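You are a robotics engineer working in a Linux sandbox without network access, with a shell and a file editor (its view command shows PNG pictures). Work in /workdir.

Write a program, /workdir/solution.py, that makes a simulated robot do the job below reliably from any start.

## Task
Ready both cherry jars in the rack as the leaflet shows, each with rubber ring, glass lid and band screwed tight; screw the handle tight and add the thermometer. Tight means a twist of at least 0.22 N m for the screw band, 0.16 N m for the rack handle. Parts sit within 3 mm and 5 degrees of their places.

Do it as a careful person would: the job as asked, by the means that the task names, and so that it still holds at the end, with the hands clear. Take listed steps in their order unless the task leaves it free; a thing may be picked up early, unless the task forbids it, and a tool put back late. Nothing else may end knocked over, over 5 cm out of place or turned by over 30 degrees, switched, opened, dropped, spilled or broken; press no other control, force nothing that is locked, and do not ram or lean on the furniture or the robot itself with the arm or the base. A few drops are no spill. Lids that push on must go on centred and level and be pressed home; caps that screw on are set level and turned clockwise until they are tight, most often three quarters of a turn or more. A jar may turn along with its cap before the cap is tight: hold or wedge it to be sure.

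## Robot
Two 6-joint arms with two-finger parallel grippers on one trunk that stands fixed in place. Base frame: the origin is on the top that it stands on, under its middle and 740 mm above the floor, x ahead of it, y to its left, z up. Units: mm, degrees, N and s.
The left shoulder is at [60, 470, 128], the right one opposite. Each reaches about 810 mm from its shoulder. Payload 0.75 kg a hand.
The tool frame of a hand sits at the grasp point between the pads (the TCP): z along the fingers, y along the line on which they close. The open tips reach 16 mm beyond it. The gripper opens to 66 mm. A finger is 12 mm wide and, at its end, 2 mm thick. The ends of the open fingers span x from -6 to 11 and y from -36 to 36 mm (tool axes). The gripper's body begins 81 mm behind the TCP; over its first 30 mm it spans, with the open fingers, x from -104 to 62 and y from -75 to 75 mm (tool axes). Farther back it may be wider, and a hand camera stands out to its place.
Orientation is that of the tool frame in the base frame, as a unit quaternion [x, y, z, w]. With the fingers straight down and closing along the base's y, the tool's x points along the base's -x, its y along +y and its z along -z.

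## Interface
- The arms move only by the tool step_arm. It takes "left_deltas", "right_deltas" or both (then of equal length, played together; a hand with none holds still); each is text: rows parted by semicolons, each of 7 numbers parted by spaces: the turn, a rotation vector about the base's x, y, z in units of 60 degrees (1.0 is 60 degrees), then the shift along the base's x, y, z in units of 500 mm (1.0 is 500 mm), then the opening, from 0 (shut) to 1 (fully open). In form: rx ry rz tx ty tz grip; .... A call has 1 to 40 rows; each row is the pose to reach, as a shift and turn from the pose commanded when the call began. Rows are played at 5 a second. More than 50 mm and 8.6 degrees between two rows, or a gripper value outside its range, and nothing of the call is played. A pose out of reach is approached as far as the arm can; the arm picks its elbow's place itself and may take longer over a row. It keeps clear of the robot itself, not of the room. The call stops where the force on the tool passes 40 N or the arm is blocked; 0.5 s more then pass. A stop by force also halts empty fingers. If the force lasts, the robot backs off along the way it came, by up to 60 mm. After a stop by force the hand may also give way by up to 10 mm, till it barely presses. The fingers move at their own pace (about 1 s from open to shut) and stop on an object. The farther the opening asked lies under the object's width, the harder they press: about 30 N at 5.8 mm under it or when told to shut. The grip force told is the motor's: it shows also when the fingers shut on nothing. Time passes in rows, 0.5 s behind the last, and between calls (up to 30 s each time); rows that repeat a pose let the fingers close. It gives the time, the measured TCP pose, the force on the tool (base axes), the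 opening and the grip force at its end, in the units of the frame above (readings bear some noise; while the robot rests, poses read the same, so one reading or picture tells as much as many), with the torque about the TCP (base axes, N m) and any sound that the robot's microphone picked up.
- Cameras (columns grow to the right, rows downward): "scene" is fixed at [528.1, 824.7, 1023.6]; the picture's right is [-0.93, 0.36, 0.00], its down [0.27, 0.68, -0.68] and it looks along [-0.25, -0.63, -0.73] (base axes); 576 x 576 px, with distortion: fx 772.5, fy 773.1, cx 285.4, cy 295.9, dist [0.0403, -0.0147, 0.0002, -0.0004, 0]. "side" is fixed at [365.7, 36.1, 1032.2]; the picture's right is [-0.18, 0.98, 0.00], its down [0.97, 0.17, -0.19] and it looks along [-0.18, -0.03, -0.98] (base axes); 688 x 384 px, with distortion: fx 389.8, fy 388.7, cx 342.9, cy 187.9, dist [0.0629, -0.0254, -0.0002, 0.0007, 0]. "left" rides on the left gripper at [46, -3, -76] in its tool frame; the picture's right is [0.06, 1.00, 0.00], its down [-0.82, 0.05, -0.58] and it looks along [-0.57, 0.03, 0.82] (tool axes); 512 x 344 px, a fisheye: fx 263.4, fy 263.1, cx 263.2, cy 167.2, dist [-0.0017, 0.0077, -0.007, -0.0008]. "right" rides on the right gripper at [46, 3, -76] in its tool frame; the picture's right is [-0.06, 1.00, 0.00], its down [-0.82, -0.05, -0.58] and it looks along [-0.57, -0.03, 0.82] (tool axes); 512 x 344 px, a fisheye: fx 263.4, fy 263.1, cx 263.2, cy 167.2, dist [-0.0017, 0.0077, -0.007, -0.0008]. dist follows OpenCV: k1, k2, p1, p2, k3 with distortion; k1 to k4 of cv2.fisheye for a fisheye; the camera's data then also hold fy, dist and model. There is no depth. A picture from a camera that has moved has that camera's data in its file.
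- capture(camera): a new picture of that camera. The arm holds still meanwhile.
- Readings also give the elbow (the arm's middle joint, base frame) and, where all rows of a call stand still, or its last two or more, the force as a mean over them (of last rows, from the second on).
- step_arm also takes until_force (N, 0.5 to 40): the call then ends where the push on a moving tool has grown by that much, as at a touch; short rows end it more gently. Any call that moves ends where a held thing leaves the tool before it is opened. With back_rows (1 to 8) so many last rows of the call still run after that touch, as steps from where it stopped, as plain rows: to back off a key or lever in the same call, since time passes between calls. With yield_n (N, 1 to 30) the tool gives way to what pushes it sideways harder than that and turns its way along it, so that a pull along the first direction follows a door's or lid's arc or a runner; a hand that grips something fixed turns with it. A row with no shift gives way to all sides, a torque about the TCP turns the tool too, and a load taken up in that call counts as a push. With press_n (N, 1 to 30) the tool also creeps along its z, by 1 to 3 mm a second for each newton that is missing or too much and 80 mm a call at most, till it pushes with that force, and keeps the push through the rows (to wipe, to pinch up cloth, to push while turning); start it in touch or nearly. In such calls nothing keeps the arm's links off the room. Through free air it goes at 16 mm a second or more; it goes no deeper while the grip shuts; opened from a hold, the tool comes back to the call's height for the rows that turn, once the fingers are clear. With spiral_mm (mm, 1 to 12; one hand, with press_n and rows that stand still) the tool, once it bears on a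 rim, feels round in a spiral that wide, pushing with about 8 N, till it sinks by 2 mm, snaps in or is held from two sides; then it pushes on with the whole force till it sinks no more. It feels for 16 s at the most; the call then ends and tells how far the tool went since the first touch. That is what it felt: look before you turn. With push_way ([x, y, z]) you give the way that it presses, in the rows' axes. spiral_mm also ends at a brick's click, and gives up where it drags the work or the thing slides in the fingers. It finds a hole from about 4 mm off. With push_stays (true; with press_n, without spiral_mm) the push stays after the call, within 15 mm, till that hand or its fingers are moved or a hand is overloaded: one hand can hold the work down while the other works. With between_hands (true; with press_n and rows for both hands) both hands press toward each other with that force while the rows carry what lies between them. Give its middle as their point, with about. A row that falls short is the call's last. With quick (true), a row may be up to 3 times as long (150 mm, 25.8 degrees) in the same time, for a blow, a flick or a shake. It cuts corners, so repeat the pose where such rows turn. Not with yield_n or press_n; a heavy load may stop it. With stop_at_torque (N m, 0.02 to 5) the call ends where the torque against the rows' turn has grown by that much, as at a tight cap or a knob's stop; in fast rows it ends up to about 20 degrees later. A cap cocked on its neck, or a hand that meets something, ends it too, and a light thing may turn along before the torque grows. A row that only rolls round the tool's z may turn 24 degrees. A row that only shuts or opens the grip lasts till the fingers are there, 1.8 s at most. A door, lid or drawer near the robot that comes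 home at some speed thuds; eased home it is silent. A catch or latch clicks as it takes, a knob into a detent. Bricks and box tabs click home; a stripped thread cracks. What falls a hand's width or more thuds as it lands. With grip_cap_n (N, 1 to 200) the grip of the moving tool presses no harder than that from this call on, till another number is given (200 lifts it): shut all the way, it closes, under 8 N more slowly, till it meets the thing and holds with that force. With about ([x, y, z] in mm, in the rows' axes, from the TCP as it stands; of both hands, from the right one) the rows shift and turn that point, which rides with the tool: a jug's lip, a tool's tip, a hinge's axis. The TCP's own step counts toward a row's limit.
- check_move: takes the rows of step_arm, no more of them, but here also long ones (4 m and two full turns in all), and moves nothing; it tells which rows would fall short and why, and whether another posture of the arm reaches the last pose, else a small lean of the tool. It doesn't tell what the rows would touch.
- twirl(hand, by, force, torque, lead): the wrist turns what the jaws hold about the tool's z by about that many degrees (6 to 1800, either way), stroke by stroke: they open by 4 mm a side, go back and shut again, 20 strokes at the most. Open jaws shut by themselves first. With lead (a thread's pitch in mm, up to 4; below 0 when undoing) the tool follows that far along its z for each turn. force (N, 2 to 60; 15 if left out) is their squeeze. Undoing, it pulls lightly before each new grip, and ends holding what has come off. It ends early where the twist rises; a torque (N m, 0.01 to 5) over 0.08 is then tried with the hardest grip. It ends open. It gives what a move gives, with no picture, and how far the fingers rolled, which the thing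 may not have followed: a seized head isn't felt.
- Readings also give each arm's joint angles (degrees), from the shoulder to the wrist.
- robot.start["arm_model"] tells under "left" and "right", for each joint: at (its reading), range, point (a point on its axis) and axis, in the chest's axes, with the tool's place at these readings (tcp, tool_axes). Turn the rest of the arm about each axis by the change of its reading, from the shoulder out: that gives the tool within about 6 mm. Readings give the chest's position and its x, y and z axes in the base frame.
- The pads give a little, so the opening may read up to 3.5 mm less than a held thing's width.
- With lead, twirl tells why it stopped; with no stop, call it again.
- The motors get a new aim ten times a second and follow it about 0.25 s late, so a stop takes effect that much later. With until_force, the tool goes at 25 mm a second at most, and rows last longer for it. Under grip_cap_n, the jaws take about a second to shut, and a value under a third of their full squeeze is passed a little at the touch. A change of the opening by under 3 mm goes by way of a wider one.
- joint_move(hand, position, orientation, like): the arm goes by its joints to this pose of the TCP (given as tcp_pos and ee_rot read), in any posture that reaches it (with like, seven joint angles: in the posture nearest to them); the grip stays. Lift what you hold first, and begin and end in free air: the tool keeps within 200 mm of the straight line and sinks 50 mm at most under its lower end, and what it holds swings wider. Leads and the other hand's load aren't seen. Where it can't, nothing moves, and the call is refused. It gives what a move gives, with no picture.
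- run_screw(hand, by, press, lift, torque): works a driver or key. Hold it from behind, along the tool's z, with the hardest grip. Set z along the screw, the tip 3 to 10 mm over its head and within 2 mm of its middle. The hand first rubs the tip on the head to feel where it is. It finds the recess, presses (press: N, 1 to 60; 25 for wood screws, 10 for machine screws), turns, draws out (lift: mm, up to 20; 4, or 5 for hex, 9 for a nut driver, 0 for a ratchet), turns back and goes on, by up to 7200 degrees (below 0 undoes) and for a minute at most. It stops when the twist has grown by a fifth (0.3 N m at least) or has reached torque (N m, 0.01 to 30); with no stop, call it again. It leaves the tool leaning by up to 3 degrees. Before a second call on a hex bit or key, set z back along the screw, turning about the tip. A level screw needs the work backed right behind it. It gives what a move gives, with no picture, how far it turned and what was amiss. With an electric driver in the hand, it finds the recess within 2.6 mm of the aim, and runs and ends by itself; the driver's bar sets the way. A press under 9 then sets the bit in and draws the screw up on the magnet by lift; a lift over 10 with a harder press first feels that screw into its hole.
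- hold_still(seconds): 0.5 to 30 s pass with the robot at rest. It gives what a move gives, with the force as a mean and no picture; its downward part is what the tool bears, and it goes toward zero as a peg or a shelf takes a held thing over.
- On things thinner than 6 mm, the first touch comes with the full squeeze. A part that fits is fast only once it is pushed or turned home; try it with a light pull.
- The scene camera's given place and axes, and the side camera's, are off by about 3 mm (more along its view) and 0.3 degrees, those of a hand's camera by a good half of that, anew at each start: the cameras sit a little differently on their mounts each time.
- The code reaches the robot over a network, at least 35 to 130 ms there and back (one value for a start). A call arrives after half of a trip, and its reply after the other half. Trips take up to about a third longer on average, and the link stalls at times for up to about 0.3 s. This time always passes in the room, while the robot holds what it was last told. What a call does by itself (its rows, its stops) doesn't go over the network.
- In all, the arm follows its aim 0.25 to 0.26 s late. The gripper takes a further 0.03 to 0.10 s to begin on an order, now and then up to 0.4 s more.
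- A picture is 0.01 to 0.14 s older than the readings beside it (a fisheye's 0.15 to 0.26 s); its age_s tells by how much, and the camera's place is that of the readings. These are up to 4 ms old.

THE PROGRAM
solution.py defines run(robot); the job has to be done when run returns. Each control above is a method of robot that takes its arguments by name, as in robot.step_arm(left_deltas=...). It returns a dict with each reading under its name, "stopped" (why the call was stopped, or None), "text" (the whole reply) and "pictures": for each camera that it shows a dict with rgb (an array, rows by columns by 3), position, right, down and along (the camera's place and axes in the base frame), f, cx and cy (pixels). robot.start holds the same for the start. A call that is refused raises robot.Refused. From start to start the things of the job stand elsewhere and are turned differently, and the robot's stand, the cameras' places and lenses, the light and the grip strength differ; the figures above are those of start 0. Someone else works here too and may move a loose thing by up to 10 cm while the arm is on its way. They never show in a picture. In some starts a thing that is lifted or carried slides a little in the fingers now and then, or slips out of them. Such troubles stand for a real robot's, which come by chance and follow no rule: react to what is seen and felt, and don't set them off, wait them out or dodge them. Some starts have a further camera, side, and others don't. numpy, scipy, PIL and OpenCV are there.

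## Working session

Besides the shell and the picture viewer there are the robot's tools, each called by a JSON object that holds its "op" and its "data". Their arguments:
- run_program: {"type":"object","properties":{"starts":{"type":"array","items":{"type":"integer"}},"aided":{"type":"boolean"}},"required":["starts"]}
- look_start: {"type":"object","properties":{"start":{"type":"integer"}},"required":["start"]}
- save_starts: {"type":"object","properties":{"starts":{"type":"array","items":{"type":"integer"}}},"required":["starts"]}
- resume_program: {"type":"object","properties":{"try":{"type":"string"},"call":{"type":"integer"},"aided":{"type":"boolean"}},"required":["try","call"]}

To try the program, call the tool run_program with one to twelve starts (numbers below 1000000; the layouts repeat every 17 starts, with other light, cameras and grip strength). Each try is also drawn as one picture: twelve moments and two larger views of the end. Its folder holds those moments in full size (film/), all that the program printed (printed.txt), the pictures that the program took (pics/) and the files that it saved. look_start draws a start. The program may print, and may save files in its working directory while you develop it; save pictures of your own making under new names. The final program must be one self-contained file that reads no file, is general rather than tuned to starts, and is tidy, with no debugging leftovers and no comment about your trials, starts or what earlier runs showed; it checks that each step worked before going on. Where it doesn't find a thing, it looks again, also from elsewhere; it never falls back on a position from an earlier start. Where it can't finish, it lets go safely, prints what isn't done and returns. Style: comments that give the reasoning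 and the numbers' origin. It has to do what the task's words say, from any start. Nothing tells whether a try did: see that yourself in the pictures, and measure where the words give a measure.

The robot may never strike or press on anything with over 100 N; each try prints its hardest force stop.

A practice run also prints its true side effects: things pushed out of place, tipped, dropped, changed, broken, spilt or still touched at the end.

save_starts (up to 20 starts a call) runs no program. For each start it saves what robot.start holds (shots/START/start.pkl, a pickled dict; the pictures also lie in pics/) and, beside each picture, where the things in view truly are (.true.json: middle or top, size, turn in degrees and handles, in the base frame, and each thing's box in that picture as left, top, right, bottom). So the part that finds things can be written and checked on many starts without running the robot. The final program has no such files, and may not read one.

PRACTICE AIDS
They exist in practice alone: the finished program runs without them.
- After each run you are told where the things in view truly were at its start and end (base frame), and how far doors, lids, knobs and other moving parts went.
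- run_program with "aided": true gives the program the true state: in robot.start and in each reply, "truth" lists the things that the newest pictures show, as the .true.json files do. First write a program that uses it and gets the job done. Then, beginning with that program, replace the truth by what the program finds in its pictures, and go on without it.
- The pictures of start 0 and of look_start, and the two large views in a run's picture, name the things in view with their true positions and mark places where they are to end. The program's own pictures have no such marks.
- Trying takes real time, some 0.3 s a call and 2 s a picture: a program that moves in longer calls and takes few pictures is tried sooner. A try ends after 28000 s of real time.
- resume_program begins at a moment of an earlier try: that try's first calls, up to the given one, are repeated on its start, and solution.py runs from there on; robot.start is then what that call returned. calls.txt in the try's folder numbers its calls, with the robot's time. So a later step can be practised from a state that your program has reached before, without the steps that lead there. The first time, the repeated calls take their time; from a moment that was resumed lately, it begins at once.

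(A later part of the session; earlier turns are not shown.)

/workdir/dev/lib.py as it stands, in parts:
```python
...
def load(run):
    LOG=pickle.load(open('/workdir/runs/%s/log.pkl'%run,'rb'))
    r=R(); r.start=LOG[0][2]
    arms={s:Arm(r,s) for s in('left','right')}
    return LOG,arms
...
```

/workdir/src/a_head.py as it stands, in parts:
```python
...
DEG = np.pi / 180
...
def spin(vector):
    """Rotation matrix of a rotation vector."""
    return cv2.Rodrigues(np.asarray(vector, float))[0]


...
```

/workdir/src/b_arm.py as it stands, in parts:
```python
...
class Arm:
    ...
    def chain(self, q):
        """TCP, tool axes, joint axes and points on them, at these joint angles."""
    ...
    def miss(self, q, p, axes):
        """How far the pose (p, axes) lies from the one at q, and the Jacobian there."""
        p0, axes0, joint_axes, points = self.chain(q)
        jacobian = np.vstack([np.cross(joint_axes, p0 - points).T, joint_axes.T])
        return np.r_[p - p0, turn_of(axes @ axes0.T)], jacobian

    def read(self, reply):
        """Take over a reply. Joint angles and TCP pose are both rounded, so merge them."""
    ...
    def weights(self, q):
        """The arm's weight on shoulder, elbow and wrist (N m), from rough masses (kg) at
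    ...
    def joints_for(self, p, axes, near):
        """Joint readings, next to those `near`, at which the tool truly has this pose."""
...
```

```bash
cd /workdir/dev; cat > t5.py <<'E'
from lib import *
def series(run,side):
    LOG,arms=load(run); x=arms[side]
    p,A=x.chain(x.q)[:2]; out=[]
    for i,(n,k,o) in enumerate(LOG):
        if 'left_tcp_pos' in o: x.read(o)
        if side+'_deltas' in k:
            r=np.array(k[side+'_deltas'].split(';')[-1].split(),float); p=p+r[3:6]*500; A=spin(r[:3]*60*DEG)@A
            if o['stopped']: p,A=x.chain(x.q)[:2]
            try: qc=x.joints_for(p,A,x.q)
            except Trouble: continue
            J=x.miss(x.q,p,A)[1]; tau=J.T@np.r_[x.force/1000,x.torque]
            out.append((i,(qc-x.q)/DEG,tau,x.q/DEG,r,len(k[side+'_deltas'].split(';')),x.weights(x.q),x.opening,x.chain(x.q)[0]))
    return out
if __name__=='__main__':
    S=series(sys.argv[1],sys.argv[2]); d=np.array([s[1] for s in S]); t=np.array([s[2] for s in S])
    small=np.array([np.linalg.norm(s[4][3:6])*500<10 and np.linalg.norm(s[4][:3])*60<25 for s in S])
    dd=np.diff(d,axis=0); dt=np.diff(t,axis=0); m=small[1:]
    K=np.array([np.median((dt[m,j]/dd[m,j])[abs(dd[m,j])>np.percentile(abs(dd[m,j]),70)]) for j in range(6)]); print('K',K)
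    res=d-t/K
    a,b=(int(v) for v in sys.argv[3:5])
    for k,s in enumerate(S):
        if a<=s[0]<=b or (k and small[k] and abs(res[k]-res[k-1])[1:3].max()>0.6): print(s[0],'off',res[k],'jump',res[k]-res[k-1],'move %.1f turn %.1f'%(np.linalg.norm(s[4][3:6])*500,np.linalg.norm(s[4][:3])*60),s[7],s[8].round())
E
python3 t5.py 025_start37 left 764 776 | cut -c1-200; python3 t5.py 025_start38 left 812 822 | cut -c1-200
```

```text
K [ 0.37  0.56 -0.13 -0.24 -0.22  0.05]
4 off [ 0.42  0.1  14.21 -0.86  4.7   0.3 ] jump [ 0.23  1.03 -6.02 -0.34 -1.14  0.61] move 0.0 turn 0.0 65.9 [143. 123. 238.]
7 off [-0.5  -2.59 22.07 -1.45  5.87 -0.7 ] jump [-0.1   0.7  -2.83  0.18 -0.39  0.34] move 0.0 turn 0.0 65.9 [246.  26. 228.]
10 off [ 1.69 -1.36 19.22 -1.67  5.52  1.5 ] jump [ 0.91  0.21 -2.82 -0.7  -1.34  0.62] move 0.0 turn 0.0 65.9 [210.  48. 220.]
13 off [  1.18  -0.3  -15.61  -1.46  -6.     0.56] jump [ 0.62  0.18  0.81 -0.62  0.6  -0.05] move 0.0 turn 0.0 65.9 [154. 145. 233.]
19 off [ 0.8  -0.58 16.06  0.67  7.36  0.74] jump [ 0.26  0.18 -4.05 -0.07 -1.66 -0.4 ] move 0.0 turn 0.0 65.9 [133.   0. 228.]
22 off [ 1.22 -1.43 15.39 -0.9   3.24 -0.03] jump [-0.11  0.11 -5.93  0.   -2.76  0.48] move 9.7 turn 4.5 65.9 [269. 115. 247.]
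23 off [ 1.06 -0.86  9.2  -1.2   1.73  0.76] jump [-0.16  0.57 -6.19 -0.3  -1.52  0.79] move 0.0 turn 0.0 65.9 [270. 115. 247.]
26 off [ -0.72  -2.11 -13.85  -0.88  -7.55   1.74] jump [-0.6  -0.22  1.02  0.52  0.04  0.76] move 0.0 turn 0.0 65.9 [277. 237. 246.]
35 off [ 0.16  0.17 15.04 -0.24  3.1   0.2 ] jump [-0.08  0.14 -1.03  0.18 -0.23 -0.14] move 0.0 turn 0.0 65.9 [171. 175. 246.]
91 off [ 0.6  -1.39 21.96 -1.48  7.28  0.04] jump [ 0.69  1.61 -2.8  -0.39  0.59  0.91] move 0.0 turn 0.0 65.9 [215.   2. 167.]
94 off [  2.37  -2.06 -10.75  -2.17  -6.46   1.65] jump [ 1.11 -0.84  7.85 -1.02  2.16  1.02] move 0.0 turn 0.0 65.9 [198.  36. 147.]
97 off [ 0.62 -1.12 21.69 -0.9   9.01  0.57] jump [ 0.23  0.   -1.55 -0.21 -1.09 -0.09] move 0.0 turn 0.0 65.9 [189. -10. 144.]
103 off [ 0.56 -0.83 20.46  0.32  8.89  0.29] jump [ 0.44 -0.54  1.73  0.05 -0.07  0.27] move 0.0 turn 0.0 65.9 [159. -10. 168.]
274 off [ 1.41  0.42 -0.77 -1.41 -1.66  0.17] jump [  0.89   0.09 -15.99  -1.25  -3.53  -0.75] move 0.0 turn 0.0 58.9 [256. 454. 263.]
279 off [ 1.1  -4.05 29.16 -1.58 12.69 -0.16] jump [-0.79 -0.92  3.09  0.32  0.6   0.02] move 0.0 turn 0.0 58.9 [184. -90. 143.]
284 off [-0.64  2.09  1.49 -0.1   0.03  0.86] jump [-0.23 -1.43  7.44  0.56  0.3  -0.19] move 0.0 turn 0.0 65.9 [269. 172.  97.]
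285 off [-0.06  1.88  2.85 -0.58  0.61  0.67] jump [ 0.58 -0.22  1.37 -0.48  0.58 -0.18] move 0.0 turn 0.0 65.9 [269. 172.  97.]
288 off [ 1.99  3.22 -6.63 -1.99 -0.31  1.71] jump [ 0.41 -0.45  2.89 -0.35  0.57  0.65] move 0.0 turn 0.0 65.9 [264. 170.  42.]
292 off [ 0.72  3.75 -8.87 -0.93 -0.85  0.03] jump [ 0.28 -0.28  1.04 -0.05  0.   -0.12] move 2.9 turn 0.0 65.9 [265. 170.  21.]
293 off [-0.14  4.04 -9.77 -0.37 -0.95 -0.31] jump [-0.86  0.29 -0.9   0.55 -0.1  -0.34] move 2.0 turn 0.0 65.9 [265. 170.  19.]
294 off [ 0.21  2.56  1.93 -0.58  0.58  1.2 ] jump [ 0.35 -1.48 11.7  -0.2   1.54  1.51] move 0.0 turn 0.0 46.0 [266. 171.  18.]
295 off [ 0.97  3.68  0.74 -1.25  1.25  1.41] jump [ 0.76  1.12 -1.19 -0.67  0.67  0.21] move 0.0 turn 0.0 46.0 [266. 171.  18.]
300 off [  0.17   0.14 -26.73  -1.28 -14.71   0.14] jump [-0.14  0.15  1.59  0.14  1.   -0.27] move 0.0 turn 0.0 46.0 [186. -88. 143.]
302 off [  0.62   0.64 -28.32  -1.35 -14.65   0.8 ] jump [ 0.45  0.5  -1.58 -0.08  0.06  0.67] move 4.0 turn 0.3 46.0 [186. -88. 139.]
304 off [  1.     0.17 -19.96  -1.2  -10.83   0.29] jump [-0.72 -0.3   8.54  0.64  4.29 -0.64] move 3.3 turn 0.3 46.0 [185. -89. 137.]
305 off [  0.88   0.46 -26.2   -1.18 -13.52   0.94] jump [-0.12  0.29 -6.23  0.02 -2.7   0.65] move 3.1 turn 0.1 46.0 [185. -89. 132.]
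306 off [  0.18   0.67 -22.87  -0.83 -11.11   1.54] jump [-0.71  0.21  3.33  0.35  2.42  0.6 ] move 2.4 turn 0.0 46.0 [185. -89. 130.]
307 off [  0.92   0.43 -23.64  -1.42 -11.79   1.1 ] jump [ 0.75 -0.24 -0.77 -0.59 -0.68 -0.43] move 2.3 turn 0.0 46.0 [185. -89. 127.]
309 off [  1.36   0.87 -24.72  -1.63 -11.66   1.06] jump [ 0.99  0.32 -0.93 -0.63  0.03  1.  ] move 1.3 turn 0.0 46.0 [185. -89. 125.]
310 off [ -0.83   0.78 -23.44  -0.28 -10.95   0.38] jump [-2.19 -0.08  1.27  1.35  0.71 -0.69] move 0.0 turn 0.0 46.0 [185. -89. 124.]
312 off [ 0.47 -1.78  2.24 -1.17  0.78  0.77] jump [ 1.3  -2.57 25.68 -0.89 11.73  0.39] move 0.0 turn 0.0 59.3 [185. -89. 125.]
313 off [-0.04 -3.71 28.84 -0.89 13.39 -0.11] jump [-0.51 -1.92 26.61  0.28 12.61 -0.87] move 7.3 turn 1.3 59.3 [184. -91. 147.]
314 off [ 0.49 -2.43 24.84 -1.45 12.6   0.3 ] jump [ 0.53  1.28 -4.   -0.56 -0.78  0.4 ] move 0.0 turn 0.0 59.3 [184. -92. 147.]
316 off [ 0.65  1.39 -1.11 -1.5   1.12  0.09] jump [  0.16   3.82 -25.95  -0.05 -11.49  -0.2 ] move 0.0 turn 0.0 59.3 [185. -92. 148.]
320 off [-0.69  1.85 -3.96 -0.42 -0.64  0.45] jump [-0.64 -1.1   2.76  0.42 -0.01  0.19] move 0.0 turn 0.0 59.3 [192.  41. 144.]
325 off [ 0.05  2.42 -7.07 -0.3  -1.4   1.77] jump [-0.77 -0.73  0.98  0.64 -0.17  1.01] move 0.0 turn 0.0 65.9 [328. 284. 101.]
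329 off [ 0.3   3.41 -6.62 -1.14 -0.75  1.58] jump [ 0.24 -0.25  2.24 -0.21  0.68 -0.  ] move 0.0 turn 0.0 65.9 [329. 284.  43.]
332 off [ 0.44  3.04 -6.1  -0.71 -1.03  0.91] jump [ 0.07 -0.2   1.84  0.13  0.59  0.06] move 3.4 turn 0.1 65.9 [329. 285.  25.]
333 off [ 1.57  3.49 -7.3  -1.62 -0.58  0.69] jump [ 1.13  0.45 -1.2  -0.91  0.45 -0.22] move 3.0 turn 0.1 65.9 [330. 285.  21.]
334 off [ 1.31  3.62 -8.12 -1.35 -0.73  1.04] jump [-0.26  0.13 -0.82  0.27 -0.15  0.35] move 1.6 turn 0.1 65.9 [329. 285.  20.]
335 off [  0.36   6.94 -18.77  -0.8   -0.56   1.64] jump [ -0.95   3.32 -10.65   0.55   0.17   0.6 ] move 0.0 turn 0.0 46.8 [329. 285.  18.]
336 off [ -0.01   6.43 -17.46  -0.64  -0.79   2.03] jump [-0.37 -0.51  1.31  0.16 -0.23  0.39] move 0.0 turn 0.0 46.8 [329. 285.  18.]
340 off [ 0.46  1.76 -1.97 -1.27  0.24  0.12] jump [  0.57   1.99 -20.71  -0.73  -6.42   0.1 ] move 7.1 turn 0.9 46.8 [192.  43. 143.]
341 off [-0.18  1.89 -4.32 -0.84 -0.57 -0.09] jump [-0.64  0.13 -2.36  0.43 -0.81 -0.22] move 0.0 turn 0.0 46.8 [192.  43. 142.]
343 off [ -0.34   3.46 -10.56  -0.54  -1.48   0.18] jump [-0.16  1.57 -6.23  0.3  -0.91  0.27] move 4.1 turn 0.3 46.8 [192.  42. 138.]
344 off [-0.7   2.24 -6.14 -0.27 -1.09  0.19] jump [-0.36 -1.22  4.41  0.27  0.39  0.02] move 3.4 turn 0.0 46.8 [192.  41. 136.]
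345 off [ 0.67  2.96 -7.99 -1.21 -0.88  0.63] jump [ 1.38  0.71 -1.85 -0.94  0.21  0.44] move 3.1 turn 0.1 46.8 [192.  42. 132.]
346 off [ 0.27  2.52 -6.47 -0.97 -0.85  0.23] jump [-0.4  -0.44  1.51  0.24  0.03 -0.4 ] move 2.5 turn 0.0 46.8 [192.  42. 130.]
347 off [ 0.38  3.48 -8.56 -0.94 -0.53  0.25] jump [ 0.1   0.96 -2.09  0.04  0.32  0.02] move 2.2 turn 0.0 46.8 [192.  42. 128.]
348 off [ -1.42   5.58 -15.51   0.31  -1.01   1.12] jump [-1.8   2.1  -6.95  1.25 -0.48  0.87] move 2.6 turn 0.0 46.8 [192.  42. 126.]
349 off [  1.22   7.47 -16.01  -1.14   0.87   0.36] jump [ 2.64  1.88 -0.5  -1.45  1.87 -0.76] move 1.6 turn 0.0 46.8 [192.  42. 126.]
350 off [  0.13   8.42 -20.36  -0.5    0.23  -0.33] jump [-1.09  0.96 -4.35  0.64 -0.64 -0.69] move 2.0 turn 0.0 46.8 [192.  42. 126.]
353 off [ 0.36  2.32 -8.95 -1.12 -2.09  1.06] jump [ 0.31 -5.53 11.82 -0.5  -1.59  0.76] move 0.0 turn 0.0 58.9 [192.  42. 125.]
355 off [ 0.65 -4.17  8.01 -1.1  -0.61  0.28] jump [-0.09  0.9  -1.46  0.17  0.27 -1.01] move 0.0 turn 0.0 58.9 [193.  41. 152.]
357 off [ 1.86 -4.5  12.37 -1.55  0.5   0.88] jump [ 1.21 -0.34  4.36 -0.45  1.1   0.59] move 0.0 turn 0.0 65.9 [194.  41. 154.]
364 off [ 1.15  2.82 -3.74 -1.87 -0.71  2.9 ] jump [ 0.3  -0.31  1.94 -0.76  0.69  0.95] move 0.0 turn 0.0 65.9 [203. 324. 112.]
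365 off [ 1.3   2.67 -2.19 -1.76 -0.37  2.18] jump [ 0.15 -0.15  1.54  0.11  0.33 -0.72] move 0.0 turn 0.0 65.9 [203. 324. 112.]
368 off [ 0.92  3.45 -3.87 -1.64 -2.07  2.56] jump [-0.16 -0.56  5.7  -0.19  0.58  1.38] move 0.0 turn 0.0 65.9 [198. 323.  56.]
371 off [ 0.57  4.26 -9.65 -1.04 -2.53  2.22] jump [-0.01  0.3  -1.17  0.48  0.16 -0.72] move 3.4 turn 0.2 65.9 [198. 323.  34.]
372 off [ 0.25  3.93 -8.51 -1.15 -2.99  2.93] jump [-0.33 -0.33  1.14 -0.11 -0.46  0.71] move 3.0 turn 0.2 65.9 [197. 323.  31.]
373 off [ 0.81  3.92 -7.03 -1.58 -2.25  2.52] jump [ 0.57 -0.01  1.48 -0.43  0.74 -0.41] move 2.0 turn 0.0 65.9 [197. 323.  29.]
374 off [  0.5    6.17 -16.14  -1.94  -1.86   2.82] jump [-0.32  2.25 -9.1  -0.36  0.39  0.3 ] move 0.0 turn 0.0 53.0 [197. 323.  29.]
380 off [  1.21   0.08 -26.11  -1.24 -15.1   -0.1 ] jump [  0.43   4.38 -55.24  -0.16 -28.79  -0.21] move 5.0 turn 2.3 53.0 [184. -85. 159.]
381 off [ -0.81   0.72 -28.88  -0.47 -15.31   0.35] jump [-2.02  0.64 -2.77  0.77 -0.2   0.45] move 0.0 turn 0.0 53.0 [184. -85. 158.]
383 off [ -0.76  -0.79 -21.13  -0.77 -13.     0.07] jump [ 0.05 -1.5   7.76 -0.29  2.31 -0.28] move 3.8 turn 0.1 53.0 [184. -86. 157.]
384 off [  0.98   1.02 -27.24  -1.61 -14.05   0.13] jump [ 1.74  1.81 -6.11 -0.85 -1.05  0.06] move 3.8 turn 0.2 53.0 [184. -86. 153.]
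385 off [ -0.62   0.32 -25.88  -0.78 -14.01   0.12] jump [-1.6  -0.71  1.35  0.84  0.05 -0.02] move 3.1 turn 0.1 53.0 [184. -86. 150.]
386 off [-0.1  -2.26 -7.18 -0.96 -6.06  0.55] jump [ 0.51 -2.58 18.7  -0.19  7.94  0.43] move 0.5 turn 0.1 53.0 [184. -86. 150.]
387 off [  0.56  -1.3  -16.13  -1.17 -10.28  -0.71] jump [ 0.66  0.97 -8.95 -0.21 -4.22 -1.26] move 0.5 turn 0.1 53.0 [184. -86. 150.]
388 off [  0.51   0.31 -22.67  -0.95 -12.17   0.15] jump [-0.05  1.6  -6.54  0.22 -1.89  0.86] move 0.5 turn 0.1 53.0 [186. -86. 150.]
389 off [  0.2    0.73 -23.36  -1.42 -11.59   0.53] jump [-0.31  0.42 -0.69 -0.46  0.58  0.38] move 1.2 turn 0.3 53.0 [184. -87. 149.]
390 off [ -0.83   0.63 -25.38  -0.24 -13.02  -0.14] jump [-1.03 -0.1  -2.02  1.17 -1.42 -0.67] move 0.6 turn 0.2 53.0 [184. -86. 149.]
391 off [ -0.01   1.05 -28.6   -0.95 -13.85   0.59] jump [ 0.82  0.42 -3.21 -0.71 -0.83  0.72] move 2.6 turn 0.1 53.0 [184. -86. 145.]
392 off [ -0.23  -1.41 -12.48  -0.7   -7.47   0.24] jump [-0.22 -2.46 16.12  0.26  6.38 -0.34] move 2.4 turn 0.1 53.0 [184. -86. 144.]
393 off [ -1.22  -0.03 -22.85  -0.22 -11.95   1.03] jump [ -0.99   1.37 -10.38   0.48  -4.48   0.79] move 2.6 turn 0.1 53.0 [184. -86. 142.]
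394 off [  0.62  -1.73 -10.83  -1.08  -6.75   0.15] jump [ 1.84 -1.69 12.02 -0.87  5.21 -0.88] move 2.8 turn 0.1 53.0 [185. -85. 138.]
395 off [  0.11   1.39 -26.88  -1.04 -12.46  -0.03] jump [ -0.51   3.12 -16.05   0.05  -5.71  -0.18] move 3.5 turn 0.1 53.0 [185. -85. 136.]
396 off [ -1.12   1.14 -24.01  -0.22 -11.17   0.07] jump [-1.23 -0.26  2.87  0.81  1.29  0.1 ] move 3.8 turn 0.1 53.0 [185. -86. 134.]
397 off [  1.13   0.12 -15.91  -1.72  -7.61   0.3 ] jump [ 2.25 -1.01  8.1  -1.49  3.56  0.24] move 4.0 turn 0.1 53.0 [185. -86. 131.]
398 off [ -0.07   1.49 -23.2   -1.27 -10.54   0.58] jump [-1.2   1.37 -7.29  0.45 -2.93  0.28] move 3.0 turn 0.0 53.0 [185. -86. 130.]
399 off [ -1.34   0.37 -19.77  -0.4   -9.67   0.48] jump [-1.27 -1.12  3.43  0.87  0.87 -0.1 ] move 2.3 turn 0.0 53.0 [184. -86. 127.]
400 off [ -0.8    1.43 -21.44  -0.36  -9.31   0.36] jump [ 0.53  1.06 -1.67  0.04  0.35 -0.12] move 0.0 turn 0.0 53.0 [184. -86. 127.]
402 off [ 0.36 -3.26 13.48 -1.02  4.42  0.65] jump [ 1.17 -4.7  34.92 -0.66 13.74  0.29] move 0.0 turn 0.0 65.9 [184. -86. 127.]
404 off [-0.52 -1.63 22.01 -0.23 12.18 -1.14] jump [ 1.09  1.35 -5.18 -0.32 -1.53 -1.21] move 0.0 turn 0.0 65.9 [184. -87. 157.]
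406 off [ 0.87 -2.62 22.65 -1.16 11.21  0.18] jump [ 1.39 -1.    0.64 -0.92 -0.97  1.31] move 0.0 turn 0.0 65.9 [184. -87. 157.]
410 off [ 1.33  1.85 -4.88 -1.38 -0.9  -0.05] jump [ 0.27 -0.96  2.62 -0.15 -0.05 -0.02] move 0.0 turn 0.0 65.9 [190.  46. 158.]
414 off [ 0.15  2.28 -0.85 -0.54  0.49  0.13] jump [ 0.57 -1.53  8.86 -0.08  1.27 -0.81] move 0.0 turn 0.0 65.9 [190. 172. 115.]
415 off [ 0.45  2.67 -2.45 -0.8   0.36  0.53] jump [ 0.3   0.39 -1.6  -0.26 -0.13  0.4 ] move 0.0 turn 0.0 65.9 [190. 172. 114.]
418 off [ 0.85  3.67 -9.42 -0.84 -0.78 -0.58] jump [ 0.27  0.35 -2.15 -0.09 -0.36 -1.03] move 0.0 turn 0.0 65.9 [188. 168.  56.]
420 off [ 0.59  3.4  -7.49 -0.71 -0.35  0.03] jump [-0.26 -0.27  1.93  0.12  0.43  0.61] move 0.0 turn 0.0 65.9 [188. 168.  56.]
421 off [ 0.04  2.71 -2.37 -0.35  0.72  0.63] jump [-0.55 -0.69  5.12  0.36  1.07  0.6 ] move 0.0 turn 0.0 65.9 [188. 168.  55.]
423 off [ 0.49 -2.62  5.43 -0.56 -1.83 -0.21] jump [-0.08  0.17 -1.5   0.06 -0.3   0.01] move 0.0 turn 0.0 65.9 [188. 166.  98.]
431 off [ 1.39  3.34 -8.67 -1.91 -0.82  0.92] jump [ 1.76  0.39 -1.56 -1.59 -0.09  0.58] move 0.0 turn 0.0 65.9 [283. 145. 115.]
437 off [ 0.73  3.35 -6.7  -1.16 -0.17  0.58] jump [ 0.28 -0.45  1.49  0.19  0.16 -0.98] move 3.5 turn 0.2 65.9 [281. 145.  34.]
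438 off [ 0.91  3.26 -7.75 -1.23 -0.79  1.  ] jump [ 0.18 -0.08 -1.05 -0.07 -0.62  0.41] move 3.0 turn 0.2 65.9 [281. 145.  31.]
439 off [  0.52   4.13 -10.23  -1.48  -0.55   1.48] jump [-0.38  0.86 -2.48 -0.25  0.23  0.49] move 1.9 turn 0.1 65.9 [281. 145.  29.]
441 off [  2.52   6.12 -13.76  -2.07  -0.41   0.92] jump [ 2.71  1.5  -2.96 -1.41  0.24 -0.57] move 0.0 turn 0.0 53.0 [281. 145.  28.]
446 off [ 1.08  1.86 -7.01 -1.59 -1.39  0.58] jump [ 1.05 -0.95  2.16 -0.61  0.17  0.61] move 0.0 turn 0.0 53.0 [192.  46. 156.]
448 off [ 0.05  2.94 -7.95 -0.7  -1.05  0.43] jump [-1.03  1.07 -0.94  0.89  0.34 -0.15] move 3.8 turn 0.5 53.0 [193.  45. 155.]
449 off [ -0.3    2.83 -10.08  -0.73  -1.97   0.15] jump [-0.35 -0.1  -2.13 -0.03 -0.92 -0.28] move 3.4 turn 0.3 53.0 [192.  44. 150.]
450 off [ 0.3   2.8  -8.57 -0.74 -1.41  0.2 ] jump [ 0.59 -0.03  1.5  -0.01  0.56  0.06] move 2.6 turn 0.0 53.0 [192.  44. 149.]
451 off [  0.18   3.3  -11.22  -0.49  -1.77  -0.39] jump [-0.11  0.5  -2.65  0.24 -0.36 -0.6 ] move 0.6 turn 0.1 53.0 [192.  44. 147.]
452 off [ 0.12  2.14 -6.36 -0.7  -1.02  1.2 ] jump [-0.07 -1.16  4.86 -0.21  0.75  1.59] move 2.2 turn 0.1 53.0 [192.  44. 145.]
453 off [-0.36  2.97 -8.36 -0.34 -0.89 -0.2 ] jump [-0.47  0.84 -2.    0.36  0.13 -1.4 ] move 2.5 turn 0.0 53.0 [192.  44. 144.]
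454 off [ 1.26  2.72 -6.95 -1.38 -0.84  1.03] jump [ 1.62 -0.25  1.41 -1.04  0.05  1.23] move 2.7 turn 0.0 53.0 [192.  44. 141.]
455 off [ 0.17  2.71 -5.62 -0.48 -0.06  0.66] jump [-1.09 -0.02  1.33  0.9   0.78 -0.37] move 3.1 turn 0.0 53.0 [192.  44. 138.]
456 off [-0.28  2.02 -5.95 -0.31 -1.28  0.86] jump [-0.45 -0.68 -0.33  0.18 -1.22  0.2 ] move 3.6 turn 0.0 53.0 [192.  44. 135.]
457 off [ 0.32  3.03 -5.75 -0.6   0.18  0.28] jump [ 0.6   1.01  0.2  -0.29  1.46 -0.58] move 4.0 turn 0.0 53.0 [192.  44. 131.]
458 off [ -0.8    6.73 -19.56  -0.14  -1.43   1.07] jump [ -1.12   3.7  -13.82   0.45  -1.61   0.79] move 2.7 turn 0.0 53.0 [192.  45. 128.]
459 off [ -0.54   7.97 -21.73  -0.33  -1.16   1.04] jump [ 0.26  1.25 -2.17 -0.19  0.27 -0.04] move 0.0 turn 0.0 53.0 [192.  45. 128.]
461 off [ 0.05  1.25 -7.85 -0.76 -2.88  0.25] jump [ 0.59 -6.72 13.88 -0.43 -1.72 -0.79] move 0.0 turn 0.0 65.9 [192.  45. 127.]
467 off [ 0.41 -2.54 24.13 -0.69  9.84  0.52] jump [ 0.87 -0.96  2.27 -0.68 -0.18  0.08] move 0.0 turn 0.0 65.9 [155.  10. 239.]
468 off [-0.15 -1.09 19.21 -0.42  9.03 -0.34] jump [-0.56  1.45 -4.92  0.27 -0.81 -0.86] move 0.0 turn 0.0 65.9 [155.  10. 239.]
< truncated lines 115-390 >
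...6.5    0.21] jump [ 0.01  1.46 -6.16 -0.64 -1.73  0.77] move 3.3 turn 0.3 66.1 [194. -77. 125.]
716 off [  0.73   2.37 -22.97   0.78  -7.01  -0.35] jump [ 1.22  2.74 -5.52  3.51 -0.51 -0.56] move 2.7 turn 0.1 66.1 [194. -78. 125.]
717 off [  0.22   1.32 -25.21  -1.15  -8.31  -0.47] jump [-0.51 -1.05 -2.24 -1.93 -1.3  -0.12] move 0.8 turn 0.2 66.1 [194. -78. 122.]
718 off [  0.09   0.53 -23.52  -2.09  -7.9   -0.48] jump [-0.13 -0.79  1.69 -0.94  0.4  -0.  ] move 1.3 turn 0.1 66.1 [194. -78. 120.]
719 off [  0.09  -1.78 -12.63   0.75  -5.23  -0.17] jump [ 0.   -2.31 10.89  2.83  2.68  0.31] move 0.0 turn 0.0 52.6 [194. -78. 120.]
720 off [  0.15  -0.4  -15.27   0.21  -5.18  -0.18] jump [ 0.05  1.38 -2.64 -0.54  0.05 -0.02] move 0.0 turn 0.0 52.6 [194. -77. 120.]
721 off [ -0.13   2.64 -31.88  -8.58  -9.65  -0.26] jump [ -0.27   3.04 -16.6   -8.78  -4.47  -0.07] move 0.4 turn 24.0 52.6 [195. -77. 120.]
722 off [ -0.67  -2.96   4.76 -10.6    1.06   0.07] jump [-0.54 -5.6  36.63 -2.02 10.71  0.33] move 0.4 turn 24.0 52.6 [195. -76. 120.]
723 off [  0.27 -12.23  40.5   -7.78   8.12   0.47] jump [ 0.94 -9.26 35.74  2.82  7.06  0.4 ] move 0.9 turn 22.0 52.6 [195. -76. 122.]
724 off [ 2.05 -3.97 12.89  3.17  2.83  0.17] jump [  1.78   8.26 -27.61  10.96  -5.29  -0.31] move 0.0 turn 0.0 66.1 [194. -77. 124.]
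726 off [-0.81 -1.18 14.75 -1.49  7.37  0.44] jump [-0.57  0.18 -1.17 -1.61 -0.36  0.11] move 0.0 turn 0.0 66.1 [195. -79. 133.]
729 off [  1.19  -1.42 -24.5    0.98 -10.17   0.08] jump [ 2.06 -0.71  1.51  6.41  0.56  0.11] move 3.2 turn 0.2 66.1 [193. -76. 124.]
730 off [ 0.22 -4.27  3.3   0.34  0.11 -0.05] jump [-0.97 -2.86 27.8  -0.64 10.28 -0.12] move 0.6 turn 0.2 66.1 [193. -76. 124.]
731 off [  0.78  -0.43 -13.69  -0.51  -4.87  -0.19] jump [  0.56   3.85 -16.99  -0.85  -4.98  -0.14] move 2.8 turn 0.1 66.1 [193. -77. 125.]
732 off [  0.14  -0.26 -23.16  -2.37  -8.88  -0.28] jump [-0.64  0.17 -9.47 -1.85 -4.   -0.09] move 2.9 turn 0.1 66.1 [193. -77. 121.]
733 off [  0.28  -0.92 -13.72  -1.14  -5.36  -0.22] jump [ 0.14 -0.66  9.44  1.22  3.52  0.06] move 1.0 turn 0.1 66.1 [193. -77. 121.]
734 off [  1.31   0.7  -17.65   1.72  -5.71  -0.17] jump [ 1.03  1.62 -3.93  2.87 -0.35  0.05] move 1.2 turn 0.1 66.1 [193. -77. 121.]
735 off [  0.48  -0.6  -13.34   0.45  -5.16   0.  ] jump [-0.83 -1.3   4.31 -1.28  0.54  0.17] move 0.7 turn 0.2 66.1 [193. -77. 122.]
736 off [  0.35   1.73 -26.64  -0.99  -8.47  -0.22] jump [ -0.13   2.33 -13.29  -1.43  -3.3   -0.23] move 1.5 turn 0.1 66.1 [193. -77. 118.]
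737 off [  0.34   0.   -11.68   1.91  -3.32   0.17] jump [-0.01 -1.73 14.96  2.9   5.15  0.39] move 0.0 turn 0.0 52.4 [193. -77. 118.]
738 off [ 0.96 -1.19 -9.78  3.91 -3.55 -0.13] jump [ 0.62 -1.19  1.9   2.   -0.23 -0.3 ] move 0.0 turn 0.0 52.4 [193. -77. 118.]
739 off [ -0.51  -1.68 -14.64  -5.19  -6.09   0.12] jump [-1.48 -0.49 -4.86 -9.1  -2.54  0.25] move 0.4 turn 8.0 52.4 [193. -77. 118.]
740 off [  0.22   3.7  -32.45  -5.93  -9.16  -0.07] jump [  0.73   5.37 -17.81  -0.74  -3.07  -0.18] move 0.3 turn 8.0 52.4 [194. -76. 118.]
742 off [ -0.19   3.28 -30.4   -8.76  -8.51   0.18] jump [-0.68 -0.87  2.49 -3.77 -0.    0.23] move 0.2 turn 8.0 52.4 [195. -76. 118.]
743 off [ -0.64  -0.81  -0.55 -10.2    0.37   0.14] jump [-0.45 -4.09 29.85 -1.43  8.88 -0.04] move 0.6 turn 8.0 52.4 [195. -76. 118.]
744 off [-0.16 -1.8   1.87 -8.64  0.87  0.12] jump [ 0.48 -1.    2.42  1.56  0.5  -0.02] move 0.7 turn 8.0 52.4 [195. -76. 118.]
745 off [ -1.17 -10.37  37.25  -9.05   8.49   1.78] jump [-1.01 -8.57 35.37 -0.41  7.62  1.65] move 0.8 turn 8.0 52.4 [195. -75. 120.]
746 off [-0.48 -8.63 32.91 -8.04  7.87  1.5 ] jump [ 0.69  1.75 -4.34  1.01 -0.62 -0.27] move 0.0 turn 0.0 52.4 [195. -75. 120.]
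747 off [-0.35 -7.62 29.13 -6.65  6.96  1.3 ] jump [ 0.13  1.   -3.78  1.39 -0.91 -0.2 ] move 0.0 turn 0.0 52.4 [195. -75. 120.]
748 off [-0.75 -7.3  27.64 -9.65  6.56  1.16] jump [-0.4   0.32 -1.49 -3.   -0.4  -0.14] move 0.0 turn 0.0 52.4 [195. -75. 120.]
749 off [-0.53 -9.25 38.44 -3.77  9.47  2.08] jump [ 0.21 -1.95 10.8   5.88  2.91  0.92] move 1.4 turn 3.0 52.4 [195. -75. 120.]
750 off [-1.73 -7.6  34.62 -6.93  9.25  1.76] jump [-1.2   1.65 -3.82 -3.16 -0.22 -0.32] move 0.0 turn 0.0 52.4 [195. -75. 120.]
751 off [-1.21 -8.6  34.61 -6.13  8.29  1.77] jump [ 0.52 -1.   -0.01  0.8  -0.97  0.01] move 0.0 turn 0.0 52.4 [195. -75. 120.]
752 off [-0.36 -6.03 27.68 -3.69  7.42  1.42] jump [ 0.85  2.58 -6.93  2.44 -0.87 -0.35] move 0.0 turn 0.0 52.4 [195. -75. 120.]
753 off [-1.69 -7.03 35.34 -9.01 10.16  3.6 ] jump [-1.33 -1.    7.65 -5.32  2.74  2.17] move 1.6 turn 3.0 52.4 [196. -75. 120.]
754 off [ -2.43  -8.05  35.21 -11.65   9.19   2.93] jump [-0.74 -1.02 -0.12 -2.64 -0.96 -0.67] move 0.0 turn 0.0 52.4 [196. -75. 120.]
755 off [ -2.    -7.47  34.42 -10.61   9.33   2.81] jump [ 0.43  0.58 -0.79  1.04  0.14 -0.12] move 0.0 turn 0.0 52.4 [196. -75. 120.]
756 off [ -2.33  -6.96  30.56 -11.83   7.95   2.5 ] jump [-0.33  0.52 -3.86 -1.21 -1.38 -0.31] move 0.0 turn 0.0 52.4 [196. -75. 120.]
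757 off [ 0.03 -3.14 10.74 -2.33  2.32  0.54] jump [  2.37   3.82 -19.82   9.49  -5.63  -1.96] move 0.0 turn 0.0 66.1 [191. -77. 122.]
764 off [ 0.89  0.45 12.23  1.17  1.32  1.01] jump [-0.04  0.02 -1.49 -1.51 -0.46  0.33] move 0.0 turn 0.0 43.1 [266. 452. 256.]
770 off [ 1.43 -2.5  23.57  0.79  7.61 -0.36] jump [ 1.6  -1.14  1.63  5.3  -0.4  -0.51] move 0.0 turn 0.0 43.1 [212. -15. 188.]
773 off [  0.93  -1.48 -13.52   0.55  -5.47   0.74] jump [ 0.63 -0.75  2.86  3.83  0.26  0.7 ] move 0.0 turn 0.0 66.1 [ 13. 165. 257.]
774 off [  0.97  -1.05 -10.9    0.25  -4.09   0.44] jump [ 0.03  0.44  2.61 -0.3   1.38 -0.31] move 0.0 turn 0.0 66.1 [ 13. 165. 257.]
776 off [  0.59  -1.56 -12.56  -1.42  -5.28   0.64] jump [-0.37 -0.51 -1.66 -1.67 -1.19  0.2 ] move 0.0 turn 0.0 66.1 [ 13. 166. 257.]
777 off [  0.28  -1.62 -10.89  -3.56  -4.86   0.74] jump [-0.31 -0.06  1.67 -2.14  0.42  0.11] move 0.0 turn 0.0 66.1 [ 13. 166. 257.]
779 off [ 0.76 -0.83 14.8   1.23  1.79  0.53] jump [ 0.57 -0.08 -1.94  1.02 -0.95  0.01] move 0.0 turn 0.0 43.1 [ 12. 164. 299.]
781 off [ 0.55 -1.7  21.48  0.71  7.5   0.22] jump [ 0.06  0.95 -3.36 -0.41 -0.67 -0.12] move 0.0 turn 0.0 43.1 [213. -17. 187.]
784 off [ -0.83  -0.48 -18.92  -1.71  -5.69  -0.73] jump [-0.64  0.85 -4.36  0.27 -0.09 -1.21] move 0.0 turn 0.0 66.1 [  2. 130. 247.]
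785 off [ -0.54  -2.17 -12.87   0.31  -5.59  -0.43] jump [ 0.29 -1.69  6.05  2.02  0.09  0.3 ] move 0.0 turn 0.0 66.1 [  2. 131. 247.]
788 off [-0.57  2.85 -5.26 -0.18  0.4  -0.45] jump [-0.07 -0.45  1.09 -0.2  -0.03 -0.1 ] move 0.0 turn 0.0 66.1 [  8. 131. 192.]
791 off [-0.02  3.02 -3.93  1.06  1.01 -0.21] jump [ 0.36  0.81  2.43  3.21  1.59 -0.2 ] move 3.6 turn 0.3 54.9 [  5. 132. 159.]
793 off [-0.02  3.21 -5.81  0.78  0.55 -0.21] jump [ 0.19  0.47 -1.83  1.19 -0.03 -0.1 ] move 1.8 turn 0.1 54.9 [  5. 131. 155.]
794 off [ -0.43   8.01 -26.29  -0.85  -0.36  -0.21] jump [ -0.41   4.8  -20.49  -1.63  -0.91   0.  ] move 0.0 turn 0.0 30.5 [  5. 131. 154.]
800 off [ 0.42  2.17 -4.33  0.73  0.15  0.07] jump [ 0.21  0.21  1.84  0.53  0.79 -0.39] move 0.0 turn 0.0 30.5 [116.  51. 180.]
804 off [ -0.27  -1.25 -22.57  -0.66  -9.75   0.35] jump [ -0.91   2.52 -49.71  -2.72 -18.11   0.37] move 6.0 turn 2.1 30.5 [213. -17. 183.]
805 off [  0.26  -1.33 -19.53   0.33  -8.56  -0.73] jump [ 0.53 -0.08  3.04  0.99  1.19 -1.07] move 3.7 turn 0.1 30.5 [213. -18. 182.]
806 off [ -0.36  -1.56 -21.93  -1.94  -9.42  -0.31] jump [-0.63 -0.23 -2.4  -2.27 -0.87  0.41] move 3.4 turn 0.2 30.5 [214. -17. 177.]
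807 off [  0.17  -0.47 -24.82   0.2   -9.69   0.36] jump [ 0.53  1.09 -2.89  2.14 -0.27  0.67] move 2.7 turn 0.1 30.5 [214. -17. 175.]
808 off [ -0.25  -0.65 -23.48  -0.89  -8.96   0.1 ] jump [-0.42 -0.18  1.34 -1.1   0.73 -0.26] move 2.4 turn 0.1 30.5 [214. -17. 172.]
809 off [  0.29  -0.16 -24.6    0.93  -8.93  -0.19] jump [ 0.54  0.5  -1.12  1.82  0.03 -0.29] move 2.5 turn 0.0 30.5 [213. -18. 171.]
810 off [  0.43  -0.66 -22.36   1.57  -8.78   0.12] jump [ 0.15 -0.51  2.24  0.64  0.15  0.32] move 2.7 turn 0.0 30.5 [213. -17. 170.]
811 off [  1.99   1.12 -27.11  -0.88  -8.89   0.65] jump [ 1.56  1.78 -4.75 -2.45 -0.11  0.52] move 2.7 turn 0.0 30.8 [212. -18. 166.]
812 off [  1.62  -0.28 -20.35   6.24  -7.91  -0.1 ] jump [-0.38 -1.4   6.76  7.13  0.98 -0.74] move 3.3 turn 0.0 30.5 [212. -17. 166.]
813 off [  1.92   4.6  -29.88   6.54  -7.47  -0.28] jump [ 0.31  4.88 -9.53  0.29  0.44 -0.18] move 3.3 turn 0.0 30.5 [212. -17. 166.]
814 off [  1.41   7.28 -33.75   4.95  -6.75   0.04] jump [-0.51  2.68 -3.88 -1.58  0.72  0.32] move 3.3 turn 0.0 30.5 [212. -17. 166.]
815 off [ 0.52 -1.85  3.37  1.79 -0.    0.28] jump [-0.89 -9.13 37.12 -3.17  6.75  0.24] move 2.0 turn 0.0 30.5 [212. -17. 166.]
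816 off [ 0.97 -2.78  4.96  2.64 -0.1   0.28] jump [ 0.45 -0.94  1.59  0.86 -0.09 -0.  ] move 0.0 turn 0.0 30.5 [212. -17. 167.]
818 off [ 1.07 -3.62 20.99  2.13  5.35  0.38] jump [ 0.1  -0.84 16.03 -0.51  5.44  0.1 ] move 0.6 turn 12.0 30.5 [212. -16. 168.]
819 off [ 0.16 -3.34 25.82 -1.02  6.75 -0.23] jump [-0.91  0.28  4.83 -3.15  1.4  -0.61] move 1.5 turn 12.0 30.5 [213. -16. 173.]
820 off [ 1.59 -1.87 21.73  3.08  5.95 -0.03] jump [ 1.42  1.47 -4.09  4.11 -0.8   0.2 ] move 1.6 turn 12.0 30.5 [214. -16. 172.]
821 off [-0.42 -2.25 23.36 -4.74  6.45 -0.02] jump [-2.01 -0.37  1.63 -7.83  0.5   0.01] move 0.0 turn 0.0 42.6 [214. -16. 172.]
822 off [ 0.72 -3.31 23.15 -0.81  6.27  0.18] jump [ 1.14 -1.06 -0.21  3.93 -0.19  0.19] move 40.7 turn 0.4 42.6 [215. -17. 213.]
823 off [ 0.92 -3.64 24.27 -0.86  6.5  -0.02] jump [ 0.2  -0.33  1.12 -0.04  0.23 -0.2 ] move 0.0 turn 0.0 42.6 [215. -17. 213.]
825 off [ 0.87 -2.34 20.38  0.2   5.96  0.4 ] jump [-0.05  1.29 -3.89  1.06 -0.54  0.43] move 0.0 turn 0.0 42.6 [215. -18. 213.]
826 off [-0.28 -3.99 24.25 -4.01  6.02  0.3 ] jump [-1.15 -1.65  3.88 -4.21  0.06 -0.1 ] move 0.0 turn 0.0 65.5 [215. -18. 213.]
829 off [  1.22  -2.09 -16.75   0.24  -8.44   0.11] jump [-0.31 -0.38  1.59 -1.57  0.07 -0.05] move 0.0 turn 0.0 65.5 [272. 109. 238.]
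835 off [  1.03  -0.68 -10.12  -5.53  -4.24   0.94] jump [-0.56  0.28  1.95 -3.43  0.84  0.09] move 0.0 turn 0.0 65.5 [173. 317. 242.]
841 off [ 0.65  0.02 13.25  2.97  2.42  0.35] jump [ 0.23  0.3  -4.    0.67 -0.6   0.26] move 0.0 turn 0.0 65.5 [173. 167. 242.]
843 off [ 0.94 -0.28 16.79  4.25  2.8  -0.01] jump [ 0.28 -0.3   3.54  1.28  0.37 -0.36] move 0.0 turn 0.0 42.6 [173. 167. 241.]
845 off [ 0.15 -1.15 19.87 -1.79  7.94  0.32] jump [ 0.17  0.38 -1.1   0.92 -0.08 -0.1 ] move 0.0 turn 0.0 42.6 [210. -17. 188.]
848 off [  0.26  -1.28 -13.09  -2.1   -5.51   0.64] jump [-0.65 -0.29  1.84  0.12  0.59  0.39] move 0.0 turn 0.0 65.5 [ 13. 166. 256.]
849 off [  0.6   -0.86 -10.61  -0.64  -4.36   0.34] jump [ 0.34  0.42  2.48  1.46  1.15 -0.3 ] move 0.0 turn 0.0 65.5 [ 14. 167. 256.]
851 off [ 0.69 -1.42 -9.71  0.58 -4.84  0.54] jump [ 0.09 -0.56  0.9   1.22 -0.48  0.2 ] move 0.0 turn 0.0 65.5 [ 14. 167. 256.]
855 off [-0.42 -1.77 19.19  1.    4.4  -0.12] jump [-0.17 -1.64  2.75 -0.48 -0.56  0.06] move 0.0 turn 0.0 65.5 [273. 109. 240.]
861 off [  1.37  -1.1  -11.93  -5.42  -5.26   1.18] jump [-0.    0.5  -1.72 -0.15  0.41 -0.01] move 0.0 turn 0.0 65.5 [173. 318. 242.]
864 off [ 0.08  0.42  6.46 -1.99  1.44 -0.05] jump [-0.19  0.18 -8.31  1.69 -0.59 -0.38] move 0.0 turn 0.0 65.5 [ 60. 233. 243.]
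867 off [ 0.14 -0.42 16.48  2.22  2.57 -0.44] jump [-0.22 -0.61  0.88 -1.19 -0.46 -0.26] move 0.0 turn 0.0 65.5 [173. 169. 241.]
869 off [-0.05  0.68 10.77 -0.35  2.26 -0.32] jump [-0.19  1.1  -5.71 -2.57 -0.31  0.12] move 0.0 turn 0.0 42.6 [173. 169. 241.]
871 off [-0.66 -1.   20.1  -3.35  8.16  0.27] jump [-0.19  1.25 -1.24 -0.47  0.65  0.09] move 0.0 turn 0.0 42.6 [212. -18. 187.]
874 off [  0.31  -0.55 -15.77  -1.99  -5.18  -0.17] jump [ 0.5   1.05 -2.81  4.77  0.74 -0.6 ] move 0.0 turn 0.0 65.5 [ 13. 169. 258.]
875 off [ -0.51  -0.67 -14.84  -5.25  -4.7    0.02] jump [-0.82 -0.12  0.93 -3.26  0.48  0.2 ] move 0.0 turn 0.0 65.5 [ 13. 169. 258.]
877 off [  0.58  -1.21 -11.43   1.79  -4.4    0.92] jump [ 1.09 -0.54  3.4   7.04  0.3   0.9 ] move 0.0 turn 0.0 65.5 [ 13. 169. 258.]
881 off [-0.18 -0.65 15.64  0.86  4.22 -0.28] jump [-0.15  0.84 -2.22 -1.44  0.04 -0.35] move 0.0 turn 0.0 65.5 [273. 108. 241.]
884 off [  1.41  -3.01 -12.82   1.93  -6.28   0.71] jump [-0.02 -0.98  2.08  0.46 -0.28  0.48] move 0.0 turn 0.0 65.5 [283. 228. 241.]
890 off [ 0.72  0.48 12.5   0.04  1.1   0.15] jump [ 0.2   0.15 -1.85  2.91 -0.25 -0.32] move 0.0 turn 0.0 65.5 [ 63. 235. 243.]
895 off [ 0.24  1.11  7.13 -1.78  1.67  0.67] jump [-0.27  1.56 -8.18 -4.18  0.19  0.58] move 0.0 turn 0.0 42.6 [173. 169. 243.]
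897 off [ 0.03 -1.05 20.29 -2.81  8.51  0.36] jump [ 0.17 -0.05 -0.97  0.47 -0.36 -0.41] move 0.0 turn 0.0 42.6 [211. -16. 185.]
900 off [  0.27  -2.05 -12.06  -3.54  -5.81   0.22] jump [-0.62 -1.23  5.08 -4.58  0.64 -0.19] move 0.0 turn 0.0 65.5 [ 13. 165. 258.]
901 off [  0.58  -1.35 -13.03  -1.84  -5.46   0.12] jump [ 0.32  0.7  -0.97  1.7   0.36 -0.1 ] move 0.0 turn 0.0 65.5 [ 13. 165. 258.]
903 off [  0.73  -1.2  -10.78  -0.66  -4.53   0.51] jump [0.14 0.15 2.24 1.18 0.93 0.4 ] move 0.0 turn 0.0 65.5 [ 13. 165. 258.]
904 off [  0.5   -1.28 -12.19  -1.76  -5.1    0.2 ] jump [-0.23 -0.08 -1.41 -1.1  -0.57 -0.31] move 0.0 turn 0.0 65.5 [ 13. 165. 258.]
910 off [  1.67  -2.66 -11.55   4.32  -5.47   0.13] jump [ 0.59 -0.88  3.34  3.    0.27 -0.31] move 0.0 turn 0.0 65.5 [282. 226. 239.]
913 off [  0.8   -1.26 -10.73  -5.13  -5.89   0.58] jump [-0.08 -0.26  2.09  0.99 -0.38  0.04] move 0.0 turn 0.0 65.5 [173. 319. 242.]
916 off [ 0.55  0.86 15.02 -2.25  2.28  0.31] jump [ 0.2   0.46  0.83  2.36  0.79 -0.1 ] move 0.0 turn 0.0 65.5 [ 62. 235. 243.]
919 off [ 0.42  0.4  15.79  2.49  3.4  -0.15] jump [ 0.34  0.17 -0.69  0.2   0.17 -0.4 ] move 0.0 turn 0.0 65.5 [171. 168. 241.]
921 off [ 0.18 -0.16 13.04  0.8   1.75 -0.31] jump [-0.24 -0.56 -2.76 -1.68 -1.65 -0.16] move 0.0 turn 0.0 42.6 [171. 168. 240.]
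923 off [ 0.   -2.6  23.24 -1.    7.17  0.1 ] jump [-0.47 -0.27  1.7  -1.47  0.59  0.  ] move 0.0 turn 0.0 42.6 [212. -19. 189.]
926 off [  0.3   -0.4  -16.56  -1.5   -5.2   -0.03] jump [ 0.1   1.3  -2.92  3.15  0.9  -1.06] move 0.0 turn 0.0 65.5 [ 13. 169. 256.]
927 off [  0.25  -0.82 -12.13  -1.02  -4.38   0.26] jump [-0.05 -0.42  4.42  0.48  0.82  0.29] move 0.0 turn 0.0 65.5 [ 13. 169. 256.]
929 off [ -0.33  -0.5  -13.77  -4.18  -4.42   0.75] jump [-0.58  0.32 -1.64 -3.16 -0.04  0.49] move 0.0 turn 0.0 65.5 [ 13. 169. 256.]
930 off [ 0.26 -1.09 -9.79 -0.44 -3.96  0.85] jump [ 0.58 -0.59  3.98  3.74  0.46  0.1 ] move 0.0 turn 0.0 65.5 [ 13. 169. 256.]/workdir/dev/t5.py:19: RuntimeWarning: divide by zero encountered in divide
  K=np.array([np.median((dt[m,j]/dd[m,j])[abs(dd[m,j])>np.percentile(abs(dd[m,j]),70)]) for j in range(6)]); print('K',K)
/workdir/dev/t5.py:19: RuntimeWarning: divide by zero encountered in divide
  K=np.array([np.median((dt[m,j]/dd[m,j])[abs(dd[m,j])>np.percentile(abs(dd[m,j]),70)]) for j in range(6)]); print('K',K)
```

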